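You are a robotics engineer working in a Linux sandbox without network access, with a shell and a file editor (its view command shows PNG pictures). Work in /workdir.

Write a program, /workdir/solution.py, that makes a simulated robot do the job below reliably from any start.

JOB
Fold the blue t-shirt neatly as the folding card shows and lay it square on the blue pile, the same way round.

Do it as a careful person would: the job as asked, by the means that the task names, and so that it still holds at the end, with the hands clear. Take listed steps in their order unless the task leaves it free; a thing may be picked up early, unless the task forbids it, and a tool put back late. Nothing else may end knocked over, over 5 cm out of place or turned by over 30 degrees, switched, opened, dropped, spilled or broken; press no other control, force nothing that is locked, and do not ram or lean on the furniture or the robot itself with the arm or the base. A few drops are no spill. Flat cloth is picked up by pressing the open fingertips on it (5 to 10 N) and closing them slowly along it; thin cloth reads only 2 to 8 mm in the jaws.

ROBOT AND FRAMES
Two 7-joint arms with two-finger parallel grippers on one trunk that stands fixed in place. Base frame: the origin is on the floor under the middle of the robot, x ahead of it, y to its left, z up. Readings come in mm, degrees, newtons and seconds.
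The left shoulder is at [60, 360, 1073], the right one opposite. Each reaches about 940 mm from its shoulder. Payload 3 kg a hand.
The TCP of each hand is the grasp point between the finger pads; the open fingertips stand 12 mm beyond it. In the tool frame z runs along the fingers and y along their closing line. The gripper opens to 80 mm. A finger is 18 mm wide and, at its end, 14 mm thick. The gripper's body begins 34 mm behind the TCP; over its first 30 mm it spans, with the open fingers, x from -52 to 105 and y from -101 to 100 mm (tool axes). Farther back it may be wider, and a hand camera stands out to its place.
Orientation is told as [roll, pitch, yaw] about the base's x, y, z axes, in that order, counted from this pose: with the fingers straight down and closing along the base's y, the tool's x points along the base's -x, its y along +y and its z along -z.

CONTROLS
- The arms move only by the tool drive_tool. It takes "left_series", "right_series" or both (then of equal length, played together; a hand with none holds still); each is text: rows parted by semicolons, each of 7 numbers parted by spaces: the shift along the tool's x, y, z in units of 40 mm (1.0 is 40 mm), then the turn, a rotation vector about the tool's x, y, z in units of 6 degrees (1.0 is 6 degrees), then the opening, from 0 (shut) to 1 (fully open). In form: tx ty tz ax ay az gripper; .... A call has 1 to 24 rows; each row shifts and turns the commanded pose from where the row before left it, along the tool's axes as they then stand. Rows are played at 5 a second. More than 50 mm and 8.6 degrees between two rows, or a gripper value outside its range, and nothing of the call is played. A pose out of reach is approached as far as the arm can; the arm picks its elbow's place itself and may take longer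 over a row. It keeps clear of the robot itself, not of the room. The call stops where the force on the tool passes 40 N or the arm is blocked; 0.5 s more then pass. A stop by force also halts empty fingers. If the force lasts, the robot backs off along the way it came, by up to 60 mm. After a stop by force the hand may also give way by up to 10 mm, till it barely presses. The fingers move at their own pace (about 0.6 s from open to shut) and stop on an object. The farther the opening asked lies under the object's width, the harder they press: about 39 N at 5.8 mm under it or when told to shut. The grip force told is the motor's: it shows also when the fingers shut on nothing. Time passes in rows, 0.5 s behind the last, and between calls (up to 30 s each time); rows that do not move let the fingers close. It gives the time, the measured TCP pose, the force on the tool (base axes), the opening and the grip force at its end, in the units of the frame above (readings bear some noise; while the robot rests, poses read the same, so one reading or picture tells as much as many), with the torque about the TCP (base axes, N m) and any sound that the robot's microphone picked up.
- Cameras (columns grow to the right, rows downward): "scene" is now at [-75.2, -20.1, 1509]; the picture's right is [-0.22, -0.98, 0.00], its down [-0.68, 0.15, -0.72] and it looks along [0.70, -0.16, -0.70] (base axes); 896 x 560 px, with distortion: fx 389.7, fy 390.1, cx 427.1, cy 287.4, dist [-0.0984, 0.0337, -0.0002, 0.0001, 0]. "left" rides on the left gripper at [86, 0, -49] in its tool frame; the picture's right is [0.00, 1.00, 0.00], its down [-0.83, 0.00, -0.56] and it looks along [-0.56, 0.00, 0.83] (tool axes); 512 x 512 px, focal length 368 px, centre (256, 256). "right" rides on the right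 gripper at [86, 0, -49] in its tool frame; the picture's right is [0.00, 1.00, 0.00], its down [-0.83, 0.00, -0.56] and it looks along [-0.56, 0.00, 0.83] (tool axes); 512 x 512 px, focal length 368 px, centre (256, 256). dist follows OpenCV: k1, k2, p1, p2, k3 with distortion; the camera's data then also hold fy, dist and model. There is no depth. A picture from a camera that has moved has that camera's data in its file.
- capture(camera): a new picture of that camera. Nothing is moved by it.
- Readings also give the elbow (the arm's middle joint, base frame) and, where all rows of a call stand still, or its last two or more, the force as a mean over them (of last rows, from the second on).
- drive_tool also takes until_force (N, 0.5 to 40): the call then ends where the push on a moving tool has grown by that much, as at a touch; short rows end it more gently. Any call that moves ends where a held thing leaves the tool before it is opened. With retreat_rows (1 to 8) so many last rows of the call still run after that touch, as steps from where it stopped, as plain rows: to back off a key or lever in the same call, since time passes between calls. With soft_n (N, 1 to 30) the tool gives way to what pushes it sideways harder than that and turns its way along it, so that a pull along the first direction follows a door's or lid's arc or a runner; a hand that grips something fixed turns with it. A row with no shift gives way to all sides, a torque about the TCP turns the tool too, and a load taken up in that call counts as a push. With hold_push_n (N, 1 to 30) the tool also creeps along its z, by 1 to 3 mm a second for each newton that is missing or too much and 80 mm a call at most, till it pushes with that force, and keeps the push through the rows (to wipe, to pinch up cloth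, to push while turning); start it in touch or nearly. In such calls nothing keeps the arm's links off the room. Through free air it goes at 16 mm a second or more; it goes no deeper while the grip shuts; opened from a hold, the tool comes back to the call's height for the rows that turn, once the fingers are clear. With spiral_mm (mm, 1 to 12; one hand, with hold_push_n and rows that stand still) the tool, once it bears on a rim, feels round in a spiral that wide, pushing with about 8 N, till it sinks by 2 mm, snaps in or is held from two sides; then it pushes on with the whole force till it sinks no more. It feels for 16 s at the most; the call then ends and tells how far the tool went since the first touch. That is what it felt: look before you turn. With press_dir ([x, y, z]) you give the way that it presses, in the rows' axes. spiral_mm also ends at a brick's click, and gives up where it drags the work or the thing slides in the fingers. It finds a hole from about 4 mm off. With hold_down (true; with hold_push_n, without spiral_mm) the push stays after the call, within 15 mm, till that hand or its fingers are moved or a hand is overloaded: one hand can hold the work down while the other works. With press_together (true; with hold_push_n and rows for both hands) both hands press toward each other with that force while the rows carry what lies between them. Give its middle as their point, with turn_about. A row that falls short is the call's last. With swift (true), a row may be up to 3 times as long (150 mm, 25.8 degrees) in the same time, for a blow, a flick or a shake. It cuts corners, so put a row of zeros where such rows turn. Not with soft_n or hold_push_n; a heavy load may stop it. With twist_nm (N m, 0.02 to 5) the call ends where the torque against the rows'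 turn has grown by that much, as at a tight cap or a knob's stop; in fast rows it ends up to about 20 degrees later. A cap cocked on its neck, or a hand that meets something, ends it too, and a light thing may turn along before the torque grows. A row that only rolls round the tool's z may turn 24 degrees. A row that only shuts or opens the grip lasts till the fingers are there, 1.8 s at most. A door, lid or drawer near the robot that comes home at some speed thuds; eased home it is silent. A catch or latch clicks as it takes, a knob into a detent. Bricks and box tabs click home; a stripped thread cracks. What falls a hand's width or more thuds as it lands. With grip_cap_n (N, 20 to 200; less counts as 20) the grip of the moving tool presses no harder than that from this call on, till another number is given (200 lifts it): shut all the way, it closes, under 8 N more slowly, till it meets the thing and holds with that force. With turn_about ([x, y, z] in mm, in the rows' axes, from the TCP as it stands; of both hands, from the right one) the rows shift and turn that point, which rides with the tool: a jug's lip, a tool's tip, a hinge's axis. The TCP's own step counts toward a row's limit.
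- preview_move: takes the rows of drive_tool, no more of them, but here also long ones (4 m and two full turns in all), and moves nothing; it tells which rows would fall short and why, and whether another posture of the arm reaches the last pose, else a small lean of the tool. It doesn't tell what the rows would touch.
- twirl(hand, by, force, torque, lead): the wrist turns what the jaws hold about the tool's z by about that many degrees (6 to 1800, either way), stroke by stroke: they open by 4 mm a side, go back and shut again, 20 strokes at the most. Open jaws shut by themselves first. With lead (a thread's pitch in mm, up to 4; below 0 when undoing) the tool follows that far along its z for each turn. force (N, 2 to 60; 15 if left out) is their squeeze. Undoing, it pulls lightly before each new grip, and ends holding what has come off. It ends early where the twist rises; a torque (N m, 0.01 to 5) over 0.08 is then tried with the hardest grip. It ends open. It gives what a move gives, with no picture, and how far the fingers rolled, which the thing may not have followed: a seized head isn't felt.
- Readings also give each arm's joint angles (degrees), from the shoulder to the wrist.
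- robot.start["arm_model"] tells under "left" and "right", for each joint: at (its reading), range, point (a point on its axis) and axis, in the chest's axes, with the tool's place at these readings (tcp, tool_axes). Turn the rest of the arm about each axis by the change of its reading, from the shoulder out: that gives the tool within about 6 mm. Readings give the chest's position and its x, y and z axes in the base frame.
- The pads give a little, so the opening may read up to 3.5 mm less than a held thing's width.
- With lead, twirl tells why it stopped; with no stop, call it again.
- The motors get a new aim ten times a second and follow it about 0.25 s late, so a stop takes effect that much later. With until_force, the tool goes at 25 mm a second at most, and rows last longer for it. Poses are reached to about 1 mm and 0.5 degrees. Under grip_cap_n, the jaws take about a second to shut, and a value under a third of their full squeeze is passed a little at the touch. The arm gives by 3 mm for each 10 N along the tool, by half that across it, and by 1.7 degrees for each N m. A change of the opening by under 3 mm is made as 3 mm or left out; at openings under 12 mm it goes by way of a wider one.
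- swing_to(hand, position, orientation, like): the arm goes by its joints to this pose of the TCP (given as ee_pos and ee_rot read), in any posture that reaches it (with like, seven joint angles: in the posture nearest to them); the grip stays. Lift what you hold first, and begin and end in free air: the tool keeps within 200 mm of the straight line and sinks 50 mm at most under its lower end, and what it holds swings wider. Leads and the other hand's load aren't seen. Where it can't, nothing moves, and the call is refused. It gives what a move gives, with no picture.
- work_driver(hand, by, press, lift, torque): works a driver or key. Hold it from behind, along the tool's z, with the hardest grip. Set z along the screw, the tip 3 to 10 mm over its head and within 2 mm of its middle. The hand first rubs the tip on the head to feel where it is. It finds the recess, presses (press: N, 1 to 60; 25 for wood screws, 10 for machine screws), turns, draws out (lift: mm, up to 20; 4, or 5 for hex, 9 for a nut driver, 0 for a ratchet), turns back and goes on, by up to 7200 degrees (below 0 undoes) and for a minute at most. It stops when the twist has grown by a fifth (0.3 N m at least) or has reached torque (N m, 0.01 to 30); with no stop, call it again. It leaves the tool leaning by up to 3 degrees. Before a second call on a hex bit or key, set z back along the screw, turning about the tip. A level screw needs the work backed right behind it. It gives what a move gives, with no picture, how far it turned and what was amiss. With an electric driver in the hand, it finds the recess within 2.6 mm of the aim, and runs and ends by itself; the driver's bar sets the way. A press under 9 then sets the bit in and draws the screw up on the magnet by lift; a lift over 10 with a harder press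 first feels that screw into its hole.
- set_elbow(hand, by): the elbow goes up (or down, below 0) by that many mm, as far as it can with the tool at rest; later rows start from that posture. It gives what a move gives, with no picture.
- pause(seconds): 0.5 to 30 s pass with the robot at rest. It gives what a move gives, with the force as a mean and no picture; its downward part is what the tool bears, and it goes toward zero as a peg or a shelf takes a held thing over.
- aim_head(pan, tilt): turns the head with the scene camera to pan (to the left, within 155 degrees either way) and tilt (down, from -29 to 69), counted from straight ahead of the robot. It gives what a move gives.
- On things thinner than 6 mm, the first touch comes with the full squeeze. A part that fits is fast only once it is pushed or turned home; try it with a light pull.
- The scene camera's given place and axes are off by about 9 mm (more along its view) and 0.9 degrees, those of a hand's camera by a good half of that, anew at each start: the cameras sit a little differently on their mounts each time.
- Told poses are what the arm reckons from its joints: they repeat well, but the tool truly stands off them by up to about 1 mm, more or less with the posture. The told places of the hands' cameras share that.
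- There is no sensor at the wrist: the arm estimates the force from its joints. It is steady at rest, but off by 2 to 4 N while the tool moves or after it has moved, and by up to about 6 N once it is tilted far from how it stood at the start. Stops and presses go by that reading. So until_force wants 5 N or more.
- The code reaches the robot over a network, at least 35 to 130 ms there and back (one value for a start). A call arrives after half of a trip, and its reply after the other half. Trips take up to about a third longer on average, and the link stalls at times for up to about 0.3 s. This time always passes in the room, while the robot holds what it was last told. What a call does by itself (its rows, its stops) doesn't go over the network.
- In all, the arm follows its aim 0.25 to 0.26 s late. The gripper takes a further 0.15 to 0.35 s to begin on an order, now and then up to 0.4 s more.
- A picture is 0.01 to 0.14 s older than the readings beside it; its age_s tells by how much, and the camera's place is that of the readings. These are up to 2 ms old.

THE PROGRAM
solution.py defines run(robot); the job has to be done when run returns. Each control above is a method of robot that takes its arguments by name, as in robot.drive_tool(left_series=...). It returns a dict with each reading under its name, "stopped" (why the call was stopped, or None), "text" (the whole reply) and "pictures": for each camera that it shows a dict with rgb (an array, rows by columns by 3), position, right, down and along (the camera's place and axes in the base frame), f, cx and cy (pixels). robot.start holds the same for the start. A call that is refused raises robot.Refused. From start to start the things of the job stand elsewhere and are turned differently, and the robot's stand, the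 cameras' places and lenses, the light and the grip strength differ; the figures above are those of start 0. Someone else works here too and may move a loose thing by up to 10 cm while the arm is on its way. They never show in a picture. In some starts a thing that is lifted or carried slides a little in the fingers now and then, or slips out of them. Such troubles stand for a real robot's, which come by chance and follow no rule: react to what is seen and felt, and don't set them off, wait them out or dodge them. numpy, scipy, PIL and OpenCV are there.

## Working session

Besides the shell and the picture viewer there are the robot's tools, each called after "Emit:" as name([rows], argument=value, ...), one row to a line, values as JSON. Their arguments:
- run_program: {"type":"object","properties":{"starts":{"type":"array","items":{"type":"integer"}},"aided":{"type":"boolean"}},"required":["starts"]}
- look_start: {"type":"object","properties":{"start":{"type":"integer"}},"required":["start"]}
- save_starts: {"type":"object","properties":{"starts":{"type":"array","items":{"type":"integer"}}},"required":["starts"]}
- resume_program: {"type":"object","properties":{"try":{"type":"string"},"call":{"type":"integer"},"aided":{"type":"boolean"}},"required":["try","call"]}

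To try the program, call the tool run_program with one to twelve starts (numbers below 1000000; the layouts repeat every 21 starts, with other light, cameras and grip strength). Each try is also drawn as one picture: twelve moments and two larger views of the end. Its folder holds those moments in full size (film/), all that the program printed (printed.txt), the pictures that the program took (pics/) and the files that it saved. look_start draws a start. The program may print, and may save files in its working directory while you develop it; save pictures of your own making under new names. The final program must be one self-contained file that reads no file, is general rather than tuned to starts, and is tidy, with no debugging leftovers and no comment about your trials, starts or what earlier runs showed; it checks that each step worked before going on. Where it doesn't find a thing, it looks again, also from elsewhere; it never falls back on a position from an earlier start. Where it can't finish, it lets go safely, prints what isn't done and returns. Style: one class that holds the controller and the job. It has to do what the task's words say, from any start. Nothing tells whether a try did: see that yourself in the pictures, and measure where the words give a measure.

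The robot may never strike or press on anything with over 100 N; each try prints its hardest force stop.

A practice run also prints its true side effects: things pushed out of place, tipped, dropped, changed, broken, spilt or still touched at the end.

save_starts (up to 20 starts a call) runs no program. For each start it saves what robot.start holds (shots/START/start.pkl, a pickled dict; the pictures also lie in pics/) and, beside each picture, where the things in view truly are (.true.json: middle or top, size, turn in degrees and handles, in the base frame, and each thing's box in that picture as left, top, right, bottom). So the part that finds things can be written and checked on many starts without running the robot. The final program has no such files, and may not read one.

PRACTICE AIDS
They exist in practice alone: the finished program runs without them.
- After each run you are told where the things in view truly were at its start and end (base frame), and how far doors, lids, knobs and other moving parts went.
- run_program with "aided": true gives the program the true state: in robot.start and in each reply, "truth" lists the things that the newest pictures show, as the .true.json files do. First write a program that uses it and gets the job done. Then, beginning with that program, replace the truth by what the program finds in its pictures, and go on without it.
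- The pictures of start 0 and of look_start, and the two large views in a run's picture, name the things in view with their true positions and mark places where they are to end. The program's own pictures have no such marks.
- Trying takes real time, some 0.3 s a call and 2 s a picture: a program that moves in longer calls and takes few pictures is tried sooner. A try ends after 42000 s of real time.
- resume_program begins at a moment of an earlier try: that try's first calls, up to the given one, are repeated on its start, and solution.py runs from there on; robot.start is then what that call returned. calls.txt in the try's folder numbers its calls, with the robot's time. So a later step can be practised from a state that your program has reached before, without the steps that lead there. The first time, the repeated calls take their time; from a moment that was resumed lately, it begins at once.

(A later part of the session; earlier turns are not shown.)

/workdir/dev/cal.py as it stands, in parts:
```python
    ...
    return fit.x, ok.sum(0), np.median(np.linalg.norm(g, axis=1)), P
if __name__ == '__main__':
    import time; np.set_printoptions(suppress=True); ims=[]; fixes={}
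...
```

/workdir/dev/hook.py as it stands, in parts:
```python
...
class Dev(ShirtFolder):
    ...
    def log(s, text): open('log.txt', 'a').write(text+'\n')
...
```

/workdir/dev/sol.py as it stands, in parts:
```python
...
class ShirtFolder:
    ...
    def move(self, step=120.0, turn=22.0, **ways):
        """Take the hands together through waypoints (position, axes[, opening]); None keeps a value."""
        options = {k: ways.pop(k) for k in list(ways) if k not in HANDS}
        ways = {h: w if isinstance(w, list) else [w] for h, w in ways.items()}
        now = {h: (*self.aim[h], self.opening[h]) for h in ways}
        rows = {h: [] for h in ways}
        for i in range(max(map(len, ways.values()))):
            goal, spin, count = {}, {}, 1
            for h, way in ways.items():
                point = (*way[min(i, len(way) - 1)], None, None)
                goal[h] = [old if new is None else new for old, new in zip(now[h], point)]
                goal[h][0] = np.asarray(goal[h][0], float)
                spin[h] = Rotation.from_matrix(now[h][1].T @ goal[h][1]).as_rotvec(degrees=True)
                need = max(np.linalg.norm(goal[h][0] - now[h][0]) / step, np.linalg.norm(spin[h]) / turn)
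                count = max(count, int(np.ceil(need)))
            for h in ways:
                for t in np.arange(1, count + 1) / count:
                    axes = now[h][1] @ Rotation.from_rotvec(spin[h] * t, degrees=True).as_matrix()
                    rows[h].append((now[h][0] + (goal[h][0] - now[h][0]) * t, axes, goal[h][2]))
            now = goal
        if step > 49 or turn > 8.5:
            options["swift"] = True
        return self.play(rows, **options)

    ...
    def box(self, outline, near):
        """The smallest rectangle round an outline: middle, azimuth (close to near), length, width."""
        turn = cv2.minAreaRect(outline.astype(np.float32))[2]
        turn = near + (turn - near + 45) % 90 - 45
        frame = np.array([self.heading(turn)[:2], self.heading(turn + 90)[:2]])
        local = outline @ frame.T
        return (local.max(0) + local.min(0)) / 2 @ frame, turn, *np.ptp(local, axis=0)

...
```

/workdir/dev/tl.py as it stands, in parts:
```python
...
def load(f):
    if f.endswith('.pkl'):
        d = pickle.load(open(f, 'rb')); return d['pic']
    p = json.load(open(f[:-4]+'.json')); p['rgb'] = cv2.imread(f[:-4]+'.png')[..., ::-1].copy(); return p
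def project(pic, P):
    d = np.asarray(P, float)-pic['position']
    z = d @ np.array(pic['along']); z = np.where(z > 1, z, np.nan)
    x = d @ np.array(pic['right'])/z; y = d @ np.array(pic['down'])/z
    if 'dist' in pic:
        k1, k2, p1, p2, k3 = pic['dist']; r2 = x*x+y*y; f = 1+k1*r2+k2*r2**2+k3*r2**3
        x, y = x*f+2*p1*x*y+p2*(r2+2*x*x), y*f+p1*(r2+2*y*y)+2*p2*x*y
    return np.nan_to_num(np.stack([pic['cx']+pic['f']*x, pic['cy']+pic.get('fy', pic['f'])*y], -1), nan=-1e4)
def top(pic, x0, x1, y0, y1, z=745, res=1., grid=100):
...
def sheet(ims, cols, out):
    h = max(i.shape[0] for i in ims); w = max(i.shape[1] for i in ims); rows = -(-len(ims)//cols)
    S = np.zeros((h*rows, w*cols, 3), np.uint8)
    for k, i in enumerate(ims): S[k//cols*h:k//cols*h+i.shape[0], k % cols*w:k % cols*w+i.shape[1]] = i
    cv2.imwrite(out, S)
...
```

```bash
cd /workdir; cat dev/hook.py; echo ------; cat dev/r1.py; echo ------; cat dev/tl.py; echo -----; cat dev/g.py; echo ----; cat dev/v.py
```

```text
import os, time, pickle, traceback
RUN = os.getcwd()
START = int(RUN.split('start')[-1].split('_')[0]) if 'start' in RUN else 0
class Spy:
    def __init__(s, robot): s.r = robot; s.start = robot.start; s.Refused = robot.Refused; s.n = 0; s.truth = robot.start.get('truth')
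    def __getattr__(s, name):
        def f(**kw):
            out = getattr(s.r, name)(**kw); s.n += 1
            if out.get('truth'): s.truth = out['truth']
            return out
        return f
class Dev(ShirtFolder):
    shots = ('hanging', 'tucked', 'spread', 'near folded', 'far folded', 'hem up', 'hem folded', 'lifted', 'carried', 'touched down', 'laid')
    def log(s, text): open('log.txt', 'a').write(text+'\n')
    def note(s, tag):
        if tag in s.shots: s.tag = tag; s.look('scene')
        if tag == 'pinched':
            for h in HANDS:
                if s.opening[h] == 0: s.tag = tag; s.look(h)
        l = s.state; t = [t for t in (s.robot.truth or []) if t.get('name') == 'blue t-shirt']
        i = lambda v: str(np.round(v).astype(int).tolist()).replace(' ', '')
        x = '%d %s t%.1f L%s w%.1f R%s w%.1f' % (s.robot.n, tag, l['time'], i(l['left_ee_pos']), l['left_grip_width'], i(l['right_ee_pos']), l['right_grip_width'])
        if tag in ('pressed', 'pinched'): x += ' F%.0f,%.0f' % (l['left_force'][2], l['right_force'][2])
        elif t and tag != 'over': x += ' own%s neck%s o%.2f top%d' % (i(t[0]['own_corners']), i(t[0]['neck']), t[0]['lies_open'], t[0]['top_z'])
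        s.log(x+' @'+time.strftime('%H:%M'))
        s.save()
    def save(s):
        pickle.dump({k: v for k, v in s.__dict__.items() if k not in ('robot', 'state', 'pictures', 'heap_pictures')}, open('state%03d.pkl' % s.robot.n, 'wb'))
    def play(s, rows, **o):
        ok = super().play(rows, **o)
        if not ok and 'until_force' not in o and 'hold_push_n' not in o:
            s.log('   SHORT call %d %s %s' % (s.robot.n, {h: (np.round(r[-1][0]).tolist(), np.round(s.measured(h)[0]).tolist()) for h, r in rows.items()}, (s.state['stopped'] or s.state['text'].split('\n')[-1])[:160]))
        return ok
    def look(s, camera):
        p = super().look(camera); os.makedirs('v', exist_ok=True)
        name = 'v/%03d_%s_%s' % (s.robot.n, getattr(s, 'tag', 'x').replace(' ', ''), camera); s.tag = getattr(s, 'stage', 'x')
        cv2.imwrite(name+'.jpg', p['rgb'][..., ::-1], [cv2.IMWRITE_JPEG_QUALITY, 96])
        pickle.dump({k: (np.packbits(v) if k == 'free' else v) for k, v in p.items() if k != 'rgb'}, open(name+'.cam', 'wb'))
        return p
    def stages(s, *names):
        try:
            for n in names:
                s.tag = s.stage = n.replace('_', ''); s.found = None; getattr(s, n)(); s.note('== '+n)
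                if s.found is not None: s.log('   found '+repr(s.found).replace('array', '').replace('np.float64', '').replace('\n', ''))
        except Exception:
            s.log(traceback.format_exc()); print(traceback.format_exc()[-600:])
        finally:
            s.log('pile %s top %s edge %s table %s mount %s' % tuple(getattr(s, k, None) for k in ('pile', 'pile_top', 'edge', 'table', 'mount')))
    def restore(s, run, n):
        s.__dict__.update(pickle.load(open('/workdir/runs/%s/state%03d.pkl' % (run, n), 'rb'))); s.robot.n = n
np.set_printoptions(precision=1, suppress=True, legacy='1.25')
------
def run(robot):
    s = Dev(Spy(robot))
    def dry():
        s.table += 100; y=(200,250,290)[START%3]
        s.move(left=((600,350,1100),s.attitude(0)),right=((600,-200,1100),s.attitude(0)))
        xs={'right':s.edge+20,'left':s.edge+230}
        g={h: s.level_grip(h,(xs[h],y-16),0,0) for h in HANDS}
        s.move(**{h: [(p + 45 * UP, axes, .6), (p + 10 * UP,)] for h, (p, axes) in g.items()}); s.note('hem up')
        start = {h: s.aim[h][0] for h in HANDS}; top=230
        s.follow([{h: s.pose(h, start[h] + (0, 0, z), 0, spare=5) for h in HANDS} for z in (60, 200, top)], step=70); s.note('hem up')
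        path = ((0.35, 0.8 * top), (0.7, 0.45 * top), (0.93, 70), (1.0, 32)); end=y-400
        s.follow([{h: s.pose(h, s.at((xs[h], y + (end - y) * t), z), 0, toward=-50 if h == "left" else None) for h in HANDS} for t, z in path], step=70); s.note('hem folded')
    def nopinch(grips,*a):
        s.log(str({h:g[0] for h,g in grips.items()}))
    s.dry=dry; s.pinch=nopinch; s.save=lambda:0
    s.stages('survey','calibrate','find_front_edge','feel_table','find_pile','take_side','dry')
------
import numpy as np, cv2, pickle, glob, json, os, sys
def load(f):
    if f.endswith('.pkl'):
        d = pickle.load(open(f, 'rb')); return d['pic']
    p = json.load(open(f[:-4]+'.json')); p['rgb'] = cv2.imread(f[:-4]+'.png')[..., ::-1].copy(); return p
def project(pic, P):
    d = np.asarray(P, float)-pic['position']
    z = d @ np.array(pic['along']); z = np.where(z > 1, z, np.nan)
    x = d @ np.array(pic['right'])/z; y = d @ np.array(pic['down'])/z
    if 'dist' in pic:
        k1, k2, p1, p2, k3 = pic['dist']; r2 = x*x+y*y; f = 1+k1*r2+k2*r2**2+k3*r2**3
        x, y = x*f+2*p1*x*y+p2*(r2+2*x*x), y*f+p1*(r2+2*y*y)+2*p2*x*y
    return np.nan_to_num(np.stack([pic['cx']+pic['f']*x, pic['cy']+pic.get('fy', pic['f'])*y], -1), nan=-1e4)
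def top(pic, x0, x1, y0, y1, z=745, res=1., grid=100):
    xs = np.arange(x1, x0, -res); ys = np.arange(y1, y0, -res)
    X, Y = np.meshgrid(xs, ys, indexing='ij')
    uv = project(pic, np.stack([X, Y, np.full_like(X, z)], -1)).astype(np.float32)
    im = cv2.remap(np.ascontiguousarray(pic['rgb'][..., ::-1]), uv[..., 0], uv[..., 1], cv2.INTER_CUBIC)
    if grid:
        for x in range(int(np.ceil(x0/grid))*grid, int(x1), grid):
            r = int((x1-x)/res); cv2.putText(im, str(x), (2, r), 0, .4, (0, 0, 255), 1)
            for y in range(int(np.ceil(y0/grid))*grid, int(y1), grid):
                cv2.drawMarker(im, (int((y1-y)/res), r), (0, 0, 255), 0, 5, 1)
        for y in range(int(np.ceil(y0/grid))*grid, int(y1), grid):
            cv2.putText(im, str(y), (int((y1-y)/res)-12, 12), 0, .4, (0, 0, 255), 1)
    return im
def sheet(ims, cols, out):
    h = max(i.shape[0] for i in ims); w = max(i.shape[1] for i in ims); rows = -(-len(ims)//cols)
    S = np.zeros((h*rows, w*cols, 3), np.uint8)
    for k, i in enumerate(ims): S[k//cols*h:k//cols*h+i.shape[0], k % cols*w:k % cols*w+i.shape[1]] = i
    cv2.imwrite(out, S)
def lastrun(k=-1): return sorted(glob.glob('/workdir/runs/*'), key=lambda d: (int(os.path.basename(d).split('_')[0]), d))[k]
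-----
"""g.py batch picidx[,picidx..] [cols] [height] [top]: one or more pictures from each try of a batch"""
import sys; sys.path.insert(0,'/workdir/dev')
from tl import *
a=sys.argv[1:]+[None]*5
ds=sorted(sum([glob.glob('/workdir/runs/'+b+'*' if '_' not in b else '/workdir/runs/'+b) for b in a[0].split(',')],[]),key=lambda d:(d.split('/')[-1][:3],int(d.split('start')[-1].split('_')[0])))
H=int(a[3] or 300); ims=[]
for d in ds:
    fs=sorted(f for f in glob.glob(d+'/pics/*.png') if not os.path.basename(f).startswith('000'))
    for i in map(int,a[1].split(',')):
        if i>=len(fs) or -i>len(fs): ims.append(np.zeros((9,9,3),np.uint8)); continue
        f=fs[i]; im=cv2.imread(f)
        if a[4]: 
            box=[float(v) for v in a[4].split(',')] if ',' in a[4] else (400,1200,-560,420,748)
            im=top(load(f),*box,res=(box[1]-box[0])/H)
        else:
            im=im[30:480,150:680] if 'scene' in f else im[::-1,::-1]
            im=cv2.resize(im,None,fx=H/im.shape[0],fy=H/im.shape[0],interpolation=cv2.INTER_AREA)
        im=cv2.convertScaleAbs(im,alpha=1.2)
        cv2.putText(im,d.split('start')[-1]+' '+os.path.basename(f)[:-4],(3,H-6),0,.5,(0,255,255),2); ims.append(im)
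sheet(ims,min(int(a[2] or 4),len(ims)),'/workdir/pics/'+os.environ.get('O','a')+'.jpg')
----
"""v.py [run] [first] [last] [cols] [height]: contact sheet of a run's pictures"""
import sys; sys.path.insert(0,'/workdir/dev')
from tl import *
a=sys.argv[1:]+[None]*5
d=lastrun() if a[0] in (None,'-') else glob.glob('/workdir/runs/'+a[0]+'*')[0]
fs=sorted(f for f in glob.glob(d+'/pics/*.png') if not os.path.basename(f).startswith('000'))
fs=fs[int(a[1] or 0):int(a[2] or 99)]; H=int(a[4] or 400); ims=[]
for f in fs:
    im=cv2.imread(f)
    im=im[:,130:750] if 'scene' in f else im[::-1,::-1]
    im=cv2.resize(im,None,fx=H/im.shape[0],fy=H/im.shape[0],interpolation=cv2.INTER_AREA); im=cv2.convertScaleAbs(im,alpha=1.25)
    cv2.putText(im,os.path.basename(f)[:-4],(3,15),0,.5,(0,0,255),1); ims.append(im)
sheet(ims,min(int(a[3] or 4),len(ims)),'/workdir/pics/a.jpg'); print(d,len(fs))
```

```bash
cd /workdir
sed -i 's/point = (\*way\[min(i, len(way) - 1)\], None, None)/point = (*way[min(i, len(way) - 1)], None, None, None)/' dev/sol.py
sed -i 's/s.log(traceback.format_exc()); print(traceback.format_exc()\[-600:\])/s.log(traceback.format_exc())/' dev/hook.py
sed -n 298,332p dev/sol.py
cat dev/sol.py dev/hook.py dev/r1.py > solution.py; python -c "import solution"
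```

```text
        db = (s[a, b + 1] - s[a, b - 1]) / (2 * (2 * best - s[a, b + 1] - s[a, b - 1]) + 1e-9)
        s[max(a - 3, 0):a + 4, max(b - 3, 0):b + 4] = 0
        return np.array([a + da, b + db]) if s.max() < 0.8 * best else None

    @staticmethod
    def triangulate(pictures, tracks):
        """The points that the tracks show, and by how many pixels each sight misses its point."""
        seen = np.isfinite(tracks[..., 0])
        origins = np.array([p["position"] for p in pictures])
        rays = np.stack([np.c_[(np.nan_to_num(tracks[:, k]) - (p["cx"], p["cy"])) / p["f"], np.ones(len(tracks))]
                         @ np.array([p["right"], p["down"], p["along"]]) for k, p in enumerate(pictures)], 1)
        rays /= np.linalg.norm(rays, axis=2, keepdims=True)
        across = (np.eye(3) - rays[..., :, None] * rays[..., None, :]) * seen[..., None, None]
        points = np.linalg.solve(across.sum(1), np.einsum("nkij,kj->ni", across, origins)[..., None])[..., 0]
        sight = points[:, None] - origins
        miss = np.einsum("nkij,nkj->nki", across, sight) / np.linalg.norm(sight, axis=2, keepdims=True)
        return points, miss[seen] * pictures[0]["f"]

    def fit_mount(self, pictures, centre):
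        """The shift of a hand camera on its mount that makes its pictures agree."""
        tracks = self.track(pictures, centre)
        if len(tracks) < 20:
            return None

        def misses(mount):
            miss = self.triangulate([self.shifted(p, mount) for p in pictures], tracks)[1]
            soft = miss / (1 + (miss ** 2).sum(1, keepdims=True)) ** 0.4
            return np.r_[soft.ravel() / 0.7, mount / (5, 5, 5, 0.5, 0.5, 0.5)]

        return least_squares(misses, np.zeros(6)).x

    # ------------------------------------------------------ getting ready

    def park(self):
        self.move(**{h: ((400, 620 * SIDE[h], 1100), self.attitude(0), 1.0) for h in HANDS})
```

Emit:
run_program(starts=[0,10,14], aided=true)

```text
start 0: the program ran to its end; ended at 37 s after 37 calls; force stops 0; side effects: none; picture: runs/012_start0/film.png
truly, at the start (base frame, mm): blue t-shirt middle [755.0, -169.0, 755.0], its own corners (two of the hem, then the upper outer ends) [[814.0, 105.0, 755.0], [786.0, 92.0, 742.0], [859.0, -56.0, 771.0], [624.0, -208.0, 751.0]], the middle of its top edge [786.0, -319.0, 747.0], 32% lying open
truly, at the end (base frame, mm): blue t-shirt middle [755.0, -169.0, 755.0], its own corners (two of the hem, then the upper outer ends) [[814.0, 105.0, 755.0], [786.0, 92.0, 742.0], [859.0, -56.0, 771.0], [624.0, -208.0, 751.0]], the middle of its top edge [786.0, -319.0, 747.0], 32% lying open

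start 10: the program ran to its end; ended at 40 s after 37 calls; force stops 0; side effects: none; picture: runs/012_start10/film.png
truly, at the start (base frame, mm): blue t-shirt middle [760.0, -206.0, 755.0], its own corners (two of the hem, then the upper outer ends) [[842.0, 62.0, 755.0], [813.0, 52.0, 742.0], [874.0, -102.0, 771.0], [626.0, -234.0, 751.0]], the middle of its top edge [778.0, -358.0, 747.0], 32% lying open; folded blue t-shirt middle [710.0, -654.0, 769.0], turned -89.0 degrees; folded blue t-shirt middle [716.0, -662.0, 749.0], turned -91.0 degrees
truly, at the end (base frame, mm): blue t-shirt middle [760.0, -206.0, 755.0], its own corners (two of the hem, then the upper outer ends) [[842.0, 62.0, 755.0], [813.0, 52.0, 742.0], [874.0, -102.0, 771.0], [626.0, -234.0, 751.0]], the middle of its top edge [778.0, -358.0, 747.0], 32% lying open

start 14: the program ran to its end; ended at 40 s after 37 calls; force stops 0; side effects: none; picture: runs/012_start14/film.png
truly, at the start (base frame, mm): blue t-shirt middle [722.0, -174.0, 755.0], its own corners (two of the hem, then the upper outer ends) [[793.0, 97.0, 755.0], [764.0, 86.0, 742.0], [831.0, -66.0, 771.0], [589.0, -208.0, 751.0]], the middle of its top edge [746.0, -325.0, 747.0], 32% lying open
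truly, at the end (base frame, mm): blue t-shirt middle [722.0, -174.0, 755.0], its own corners (two of the hem, then the upper outer ends) [[793.0, 97.0, 755.0], [764.0, 86.0, 742.0], [831.0, -66.0, 771.0], [589.0, -208.0, 751.0]], the middle of its top edge [746.0, -325.0, 747.0], 32% lying open
```

```bash
cd /workdir; for d in runs/012_*; do echo $d; cut -c1-330 $d/log.txt; done; ls runs/012_start0/v; cat shots/14/pics/000_scene.true.json | head -c 1500; ls shots/14 shots/14/pics
```

```text
runs/012_start0
2 == survey t1.8 L[399,620,1099] w80.2 R[399,-620,1100] w80.2 own[[814,105,755],[786,92,742],[859,-56,771],[624,-208,751]] neck[786,-319,747] o0.32 top796 @20:03
17 == calibrate t12.9 L[661,-2,939] w80.2 R[661,-341,939] w80.2 own[[814,105,755],[786,92,742],[859,-56,771],[624,-208,751]] neck[786,-319,747] o0.32 top796 @20:04
20 == find_front_edge t15.4 L[612,61,1033] w80.2 R[613,-319,1033] w80.2 own[[814,105,755],[786,92,742],[859,-56,771],[624,-208,751]] neck[786,-319,747] o0.32 top796 @20:04
23 == feel_table t20.3 L[648,281,900] w80.2 R[613,-319,1034] w80.2 own[[814,105,755],[786,92,742],[859,-56,771],[624,-208,751]] neck[786,-319,747] o0.32 top796 @20:04
27 == find_pile t23.6 L[648,281,900] w80.2 R[733,-617,1113] w80.2 own[[814,105,755],[786,92,742],[859,-56,771],[624,-208,751]] neck[786,-319,747] o0.32 top796 @20:04
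   SHORT call 28 {'left': ([739.0, 114.0, 895.0], [739.0, 114.0, 895.0]), 'right': ([660.0, -82.0, 897.0], [658.0, -82.0, 897.0])} stopped in row 6 (right hand): the arm was blocked; the commanded pose is now the measured one
{'left': array([809.7,  88. , 752.8]), 'right': array([652.9, -23.3, 752.3])}
30 == take_side t26.2 L[739,114,895] w80.2 R[658,-82,897] w80.2 own[[814,105,755],[786,92,742],[859,-56,771],[624,-208,751]] neck[786,-319,747] o0.32 top796 @20:05
   found (([810.7, 107.7]), ([636.6, -13.1]), 6.7625544618327496)
   SHORT call 32 {'left': ([789.0, 184.0, 862.0], [788.0, 184.0, 897.0]), 'right': ([579.0, 184.0, 862.0], [583.0, 123.0, 930.0])} stops so far: 1
33 hem up t33.4 L[788,184,897] w47.9 R[583,123,930] w47.9 own[[814,105,755],[786,92,742],[859,-56,771],[624,-208,751]] neck[786,-319,747] o0.32 top796 @20:05
   SHORT call 34 {'left': ([788.0, 184.0, 1127.0], [788.0, 184.0, 1073.0]), 'right': ([583.0, 123.0, 1160.0], [583.0, 123.0, 1105.0])} stops so far: 1
35 hem up t36.1 L[788,184,1073] w47.9 R[583,123,1105] w47.9 own[[814,105,755],[786,92,742],[859,-56,771],[624,-208,751]] neck[786,-319,747] o0.32 top796 @20:05
   SHORT call 36 {'left': ([789.0, -200.0, 872.0], [789.0, 175.0, 1069.0]), 'right': ([579.0, -200.0, 872.0], [581.0, 91.0, 1065.0])} stops so far: 1
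37 hem folded t37.0 L[789,175,1069] w47.9 R[581,91,1065] w47.9 own[[814,105,755],[786,92,742],[859,-56,771],[624,-208,751]] neck[786,-319,747] o0.32 top796 @20:05
37 == dry t37.0 L[789,175,1069] w47.9 R[581,91,1065] w47.9 own[[814,105,755],[786,92,742],[859,-56,771],[624,-208,751]] neck[786,-319,747] o0.32 top796 @20:05
pile (array([ 763. , -702.9]), 3.1798300743103027, 353.0666749471941, 281.3994095455439) top 771.9482232675192 edge 559.166151710554 table 840.3 mount {'left': array([ 3.8, -7.8,  6.1, -0. , -0.3,  0.1]), 'right': array([-0.9,  1.3, 10.7, -0.1,  0.1, -0.4])}
runs/012_start10
2 == survey t2.3 L[401,620,1100] w79.9 R[400,-619,1100] w79.9 own[[842,62,755],[813,52,742],[874,-102,771],[626,-234,751]] neck[778,-358,747] o0.32 top796 @20:03
   SHORT call 3 {'left': ([716.0, 2.0, 951.0], [704.0, 22.0, 956.0]), 'right': ([716.0, -338.0, 951.0], [716.0, -337.0, 951.0])} head pan, tilt: [-13.4, 44.3]
17 == calibrate t14.6 L[668,-59,939] w79.9 R[669,-400,938] w79.9 own[[842,62,755],[813,52,742],[874,-102,771],[626,-234,751]] neck[778,-358,747] o0.32 top796 @20:04
20 == find_front_edge t17.0 L[618,3,1034] w79.9 R[618,-378,1033] w79.9 own[[842,62,755],[813,52,742],[874,-102,771],[626,-234,751]] neck[778,-358,747] o0.32 top796 @20:04
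23 == feel_table t22.0 L[599,224,899] w79.9 R[618,-377,1033] w79.9 own[[842,62,755],[813,52,742],[874,-102,771],[626,-234,751]] neck[778,-358,747] o0.32 top796 @20:04
27 == find_pile t26.4 L[599,224,901] w79.9 R[667,-597,1112] w79.9 own[[842,62,755],[813,52,742],[874,-102,771],[626,-234,751]] neck[778,-358,747] o0.32 top796 @20:05
{'left': array([830.3,  52.5, 754.4]), 'right': array([ 642.7, -225.3,  752.3])}
30 == take_side t28.6 L[776,52,896] w79.9 R[628,-234,896] w79.9 own[[842,62,755],[813,52,742],[874,-102,771],[626,-234,751]] neck[778,-358,747] o0.32 top796 @20:05
   found (([834.4,  69.6]), ([ 627.2, -213.9]), 2.2438450379015933)
   SHORT call 32 {'left': ([740.0, 234.0, 862.0], [740.0, 236.0, 898.0]), 'right': ([530.0, 234.0, 862.0], [538.0, 180.0, 923.0])} head pan, tilt: [-13.4, 44.3]
33 hem up t36.0 L[740,236,898] w48.1 R[538,180,923] w48.1 own[[842,62,755],[813,52,742],[874,-102,771],[626,-234,751]] neck[778,-358,747] o0.32 top796 @20:05
35 hem up t38.9 L[740,236,1126] w48.1 R[539,180,1151] w48.1 own[[842,62,755],[813,52,742],[874,-102,771],[626,-234,751]] neck[778,-358,747] o0.32 top796 @20:05
   SHORT call 36 {'left': ([740.0, -150.0, 872.0], [740.0, 215.0, 1109.0]), 'right': ([530.0, -150.0, 872.0], [536.0, 155.0, 1108.0])} head pan, tilt: [-13.4, 44.3]
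37 hem folded t39.9 L[740,215,1109] w48.1 R[536,155,1108] w48.1 own[[842,62,755],[813,52,742],[874,-102,771],[626,-234,751]] neck[778,-358,747] o0.32 top796 @20:05
37 == dry t39.9 L[740,215,1109] w48.1 R[536,155,1108] w48.1 own[[842,62,755],[813,52,742],[874,-102,771],[626,-234,751]] neck[778,-358,747] o0.32 top796 @20:05
pile (array([ 705.8, -655.9]), 0.4735080301761627, 352.40118864515307, 281.2713862766892) top 773.7886329898143 edge 509.9257889860472 table 840.3 mount {'left': array([ 2.6,  3.5,  1.6,  0.2, -0.2,  1.5]), 'right': array([ 2.8, -2.5, -6.9,  0.4, -0.3,  0. ])}
runs/012_start14
2 == survey t2.3 L[402,619,1101] w80.0 R[399,-620,1099] w80.0 own[[793,97,755],[764,86,742],[831,-66,771],[589,-208,751]] neck[746,-325,747] o0.32 top796 @20:03
17 == calibrate t14.3 L[661,-26,939] w80.0 R[660,-367,939] w80.0 own[[793,97,755],[764,86,742],[831,-66,771],[589,-208,751]] neck[746,-325,747] o0.32 top796 @20:04
20 == find_front_edge t16.8 L[610,36,1034] w80.0 R[610,-345,1034] w80.0 own[[793,97,755],[764,86,742],[831,-66,771],[589,-208,751]] neck[746,-325,747] o0.32 top796 @20:04
23 == feel_table t22.0 L[649,265,900] w80.0 R[609,-345,1033] w80.0 own[[793,97,755],[764,86,742],[831,-66,771],[589,-208,751]] neck[746,-325,747] o0.32 top796 @20:04
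27 == find_pile t25.9 L[650,266,900] w80.0 R[753,-613,1112] w80.0 own[[793,97,755],[764,86,742],[831,-66,771],[589,-208,751]] neck[746,-325,747] o0.32 top796 @20:05
{'left': array([785.7,  83.8, 752.3]), 'right': array([ 650.7, -147. ,  752.3])}
30 == take_side t28.1 L[755,94,895] w80.0 R[619,-205,897] w80.0 own[[793,97,755],[764,86,742],[831,-66,771],[589,-208,751]] neck[746,-325,747] o0.32 top796 @20:05
   found (([787., 104.]), ([ 634.8, -136.2]), 4.808377039042398)
   SHORT call 32 {'left': ([790.0, 274.0, 862.0], [790.0, 272.0, 897.0]), 'right': ([578.0, 274.0, 864.0], [578.0, 262.0, 905.0])} head pan, tilt: [-8.0, 43.9]
33 hem up t35.4 L[790,272,897] w48.0 R[578,262,905] w48.0 own[[793,97,755],[764,86,742],[831,-66,771],[589,-208,751]] neck[746,-325,747] o0.32 top796 @20:05
   SHORT call 34 {'left': ([790.0, 272.0, 1127.0], [790.0, 273.0, 956.0]), 'right': ([578.0, 262.0, 1135.0], [578.0, 262.0, 944.0])} head pan, tilt: [-8.0, 43.9]
35 hem up t37.6 L[790,273,956] w48.0 R[578,262,944] w48.0 own[[793,97,755],[764,86,742],[831,-66,771],[589,-208,751]] neck[746,-325,747] o0.32 top796 @20:05
   SHORT call 36 {'left': ([790.0, -110.0, 872.0], [790.0, 258.0, 966.0]), 'right': ([580.0, -110.0, 872.0], [578.0, 225.0, 970.0])} head pan, tilt: [-8.0, 43.9]
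37 hem folded t39.4 L[790,258,966] w48.0 R[578,225,970] w48.0 own[[793,97,755],[764,86,742],[831,-66,771],[589,-208,751]] neck[746,-325,747] o0.32 top796 @20:05
37 == dry t39.4 L[790,258,966] w48.0 R[578,225,970] w48.0 own[[793,97,755],[764,86,742],[831,-66,771],[589,-208,751]] neck[746,-325,747] o0.32 top796 @20:05
pile (array([ 760.5, -658.2]), 0.622755765914917, 356.5115489148261, 287.05912981089034) top 769.066433810096 edge 560.2606068389442 table 840.3 mount {'left': array([-3.2, -0.2,  2.7, -0.3, -0.3,  0.4]), 'right': array([ 4.2,  4.9,  0.2, -0.1,  0.1, -0.7])}
002_survey_scene.cam
002_survey_scene.jpg
004_calibrate_left.cam
004_calibrate_left.jpg
005_calibrate_right.cam
005_calibrate_right.jpg
007_calibrate_left.cam
007_calibrate_left.jpg
008_calibrate_right.cam
008_calibrate_right.jpg
010_calibrate_left.cam
010_calibrate_left.jpg
011_calibrate_right.cam
011_calibrate_right.jpg
013_calibrate_left.cam
013_calibrate_left.jpg
014_calibrate_right.cam
014_calibrate_right.jpg
016_calibrate_left.cam
016_calibrate_left.jpg
017_calibrate_right.cam
017_calibrate_right.jpg
019_findfrontedge_left.cam
019_findfrontedge_left.jpg
020_findfrontedge_right.cam
020_findfrontedge_right.jpg
025_findpile_right.cam
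025_findpile_right.jpg
027_findpile_right.cam
027_findpile_right.jpg
029_takeside_left.cam
029_takeside_left.jpg
030_takeside_right.cam
030_takeside_right.jpg
033_hemup_scene.cam
033_hemup_scene.jpg
035_hemup_scene.cam
035_hemup_scene.jpg
037_hemfolded_scene.cam
037_hemfolded_scene.jpg
{"time_s": 0.0, "things": [{"name": "blue t-shirt", "centre": [722.0, -174.0, 755.0], "corners": [[756.0, -426.0, 760.0], [782.0, 113.0, 744.0], [585.0, 73.0, 756.0], [681.0, -427.0, 751.0]], "top_z": 796.0, "own_corners": [[793.0, 97.0, 755.0], [764.0, 86.0, 742.0], [831.0, -66.0, 771.0], [589.0, -208.0, 751.0]], "lies_open": 0.32, "neck": [746.0, -325.0, 747.0], "box": [327, 245, 555, 331]}]}shots/14:
pics
start.pkl

shots/14/pics:
000_left.json
000_left.png
000_left.true.json
000_right.json
000_right.png
000_right.true.json
000_scene.json
000_scene.png
000_scene.true.json
```

```bash
cd /workdir; cat > dev/s.py <<'E'
"""s.py runglob pattern[,pattern] [cols] [H] [x0,x1,y0,y1,z]: sheet of my saved pictures (v/*.jpg)"""
import sys; sys.path.insert(0,'/workdir/dev')
from tl import *
def loadv(f):
    p=pickle.load(open(f[:-4]+'.cam','rb')); p['rgb']=cv2.imread(f[:-4]+'.jpg')[...,::-1].copy()
    h,w=p['rgb'].shape[:2]; p['free']=np.unpackbits(p['free'])[:h*w].reshape(h,w); return p
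def runs(a):
    return sorted(sum([glob.glob('/workdir/runs/'+b+'*' if '_' not in b else '/workdir/runs/'+b) for b in a.split(',')],[]),key=lambda d:(d.split('/')[-1][:3],int(d.split('start')[-1].split('_')[0])))
def mosaic(ps,box,H):
    res=(box[1]-box[0])/H; xs=np.arange(box[1],box[0],-res); ys=np.arange(box[3],box[2],-res)
    X,Y=np.meshgrid(xs,ys,indexing='ij'); P=np.stack([X,Y,np.full_like(X,box[4])],-1)
    best=np.zeros(X.shape); out=np.zeros(X.shape+(3,),np.uint8)
    for p in ps:
        uv=project(p,P).astype(np.float32); r=p['position']-P; st=r[...,2]/np.linalg.norm(r,axis=-1)*cv2.remap(p['free'],uv,None,cv2.INTER_NEAREST)
        im=top(p,*box,res=res); im=cv2.convertScaleAbs(im,alpha=150/np.percentile(p['rgb'],80)); out[st>best]=im[st>best]; best=np.maximum(best,st)
    return out
if __name__=='__main__':
    a=sys.argv[1:]+[None]*5; H=int(a[3] or 300); ims=[]
    for d in runs(a[0]):
        for pat in a[1].split(','):
            join=pat.endswith('+'); pat=pat.rstrip('+'); idx=None
            if '@' in pat: pat,idx=pat.split('@')
            fs=sorted(glob.glob(d+'/v/*'+pat+'*.jpg'))
            groups=[fs[i:i+2] for i in range(0,len(fs),2)] if join else [[f] for f in fs]
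            if idx is not None: groups=groups[int(idx):][:1]
            if not groups: ims.append(np.zeros((9,9,3),np.uint8))
            for g in groups:
                f=g[0]
                if a[4]: im=mosaic([loadv(f) for f in g],[float(v) for v in a[4].split(',')],H)
                else:
                    im=cv2.imread(f); c=[int(v) for v in os.environ.get('C','30,480,150,780').split(',')]
                    im=im[c[0]:c[1],c[2]:c[3]] if 'scene' in f else im[::-1,::-1]
                    im=cv2.convertScaleAbs(cv2.resize(im,None,fx=H/im.shape[0],fy=H/im.shape[0],interpolation=cv2.INTER_AREA),alpha=1.2)
                cv2.putText(im,d.split('start')[-1]+' '+os.path.basename(f)[:-4],(3,H-6),0,.45,(0,255,255),1); ims.append(im)
    sheet(ims,min(int(a[2] or 4),len(ims)),'/workdir/pics/'+os.environ.get('O','a')+'.jpg')
E
python dev/s.py 012 takeside,hemup@0,findpile@1 4 340; cat runs/012_start10/calls.txt | cut -c1-200 | tail -12
```

```text
26 26.4 s drive_tool
27 26.4 s capture
28 28.6 s drive_tool
29 28.7 s capture
30 28.8 s capture
31 31.2 s drive_tool
32 36.0 s drive_tool
33 36.1 s capture
34 38.9 s drive_tool
35 38.9 s capture
36 39.9 s drive_tool
37 40.0 s capture
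```

View /workdir/pics/a.jpg

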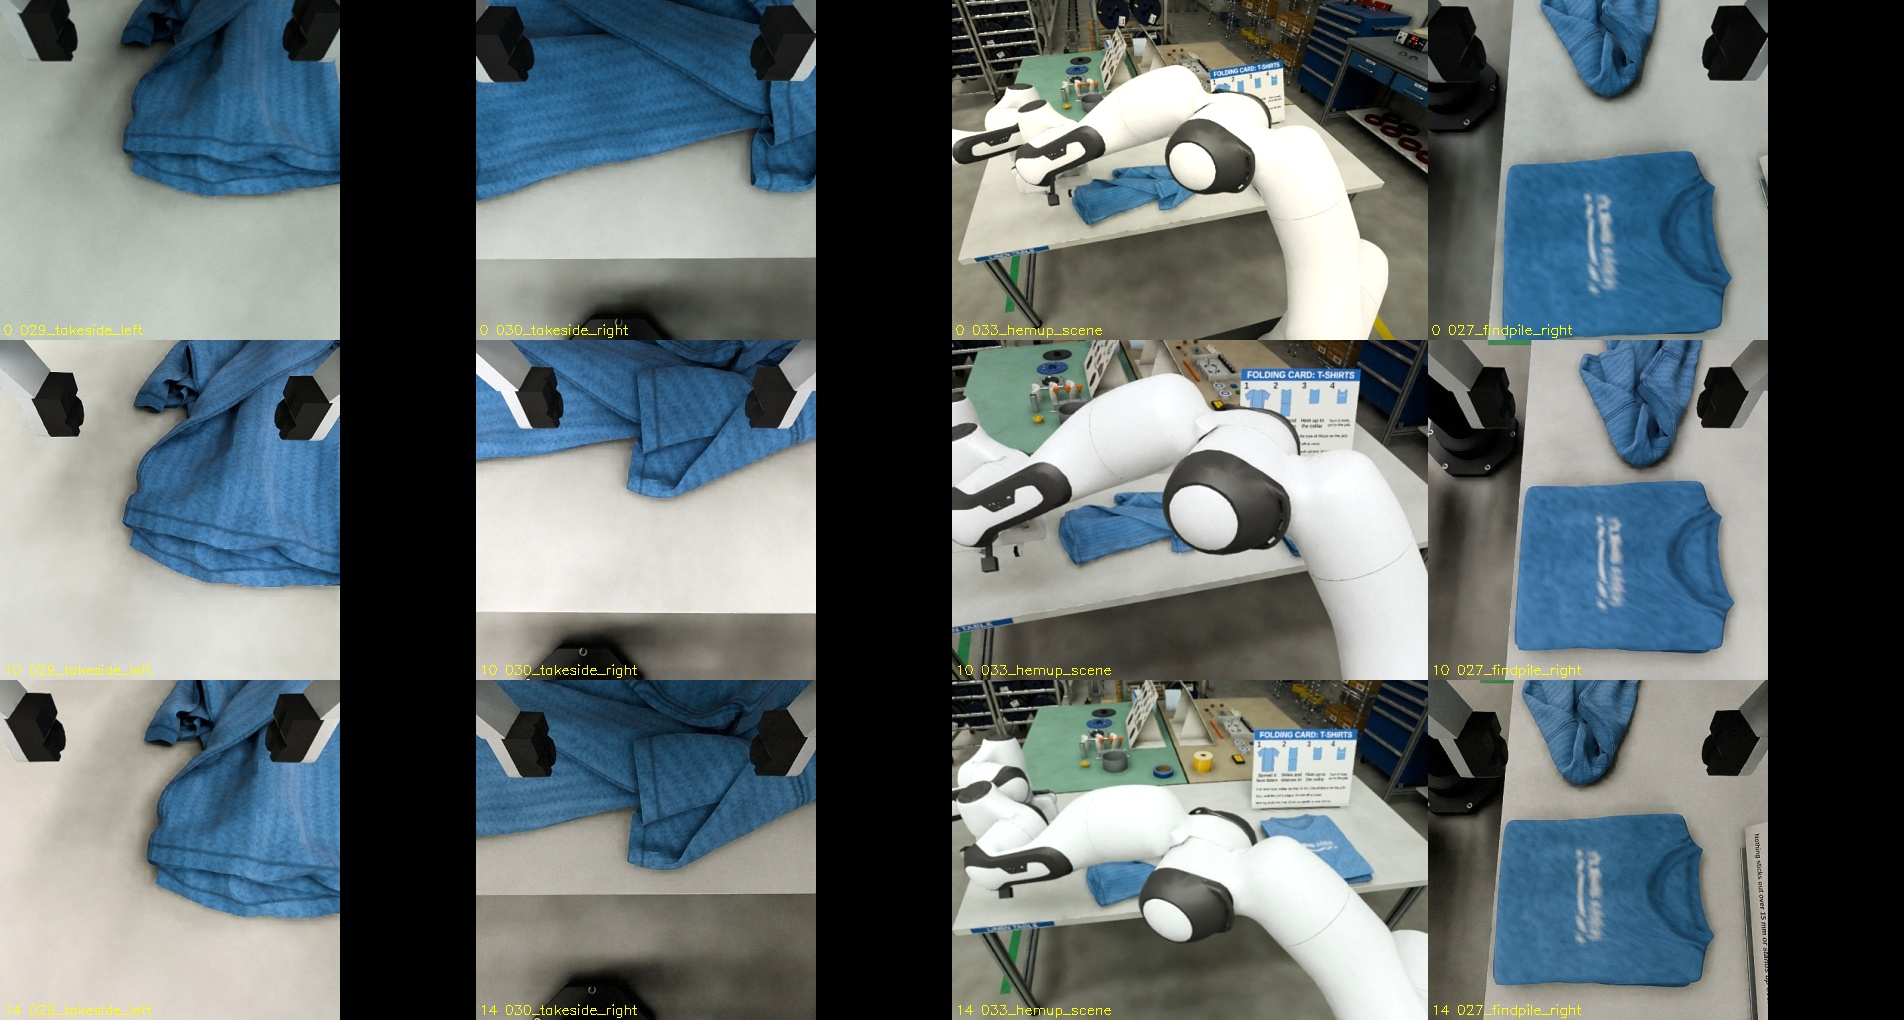

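```bash
cd /workdir; cat > dev/t1.py <<'E'
import sys; sys.path.insert(0,'/workdir/dev')
from s import *
import re
ims=[]
for d in runs('012'):
    own=np.array(eval(re.search(r'own(\[\[.*?\]\])',open(d+'/log.txt').read()).group(1)),float)
    ps=[loadv(f) for f in sorted(glob.glob(d+'/v/*findfront*.jpg'))]
    c=own[0]; box=(c[0]-330,c[0]+130,c[1]-560,c[1]+60,750)
    im=mosaic(ps,box,330); res=460/330
    for o in own: cv2.circle(im,(int((box[3]-o[1])/res),int((box[1]-o[0])/res)),2,(0,0,255),-1)
    ims.append(im)
    for f,o in zip(sorted(glob.glob(d+'/v/*takeside*.jpg')),own[[0,3]]):
        box=(o[0]-80,o[0]+50,o[1]-90,o[1]+50,o[2]); im=mosaic([loadv(f)],box,330); res=130/330
        for o in own: cv2.circle(im,(int((box[3]-o[1])/res),int((box[1]-o[0])/res)),2,(0,0,255),-1)
        ims.append(im)
sheet(ims,3,'pics/a.jpg')
E
python dev/t1.py
```

```text
(no output)
```

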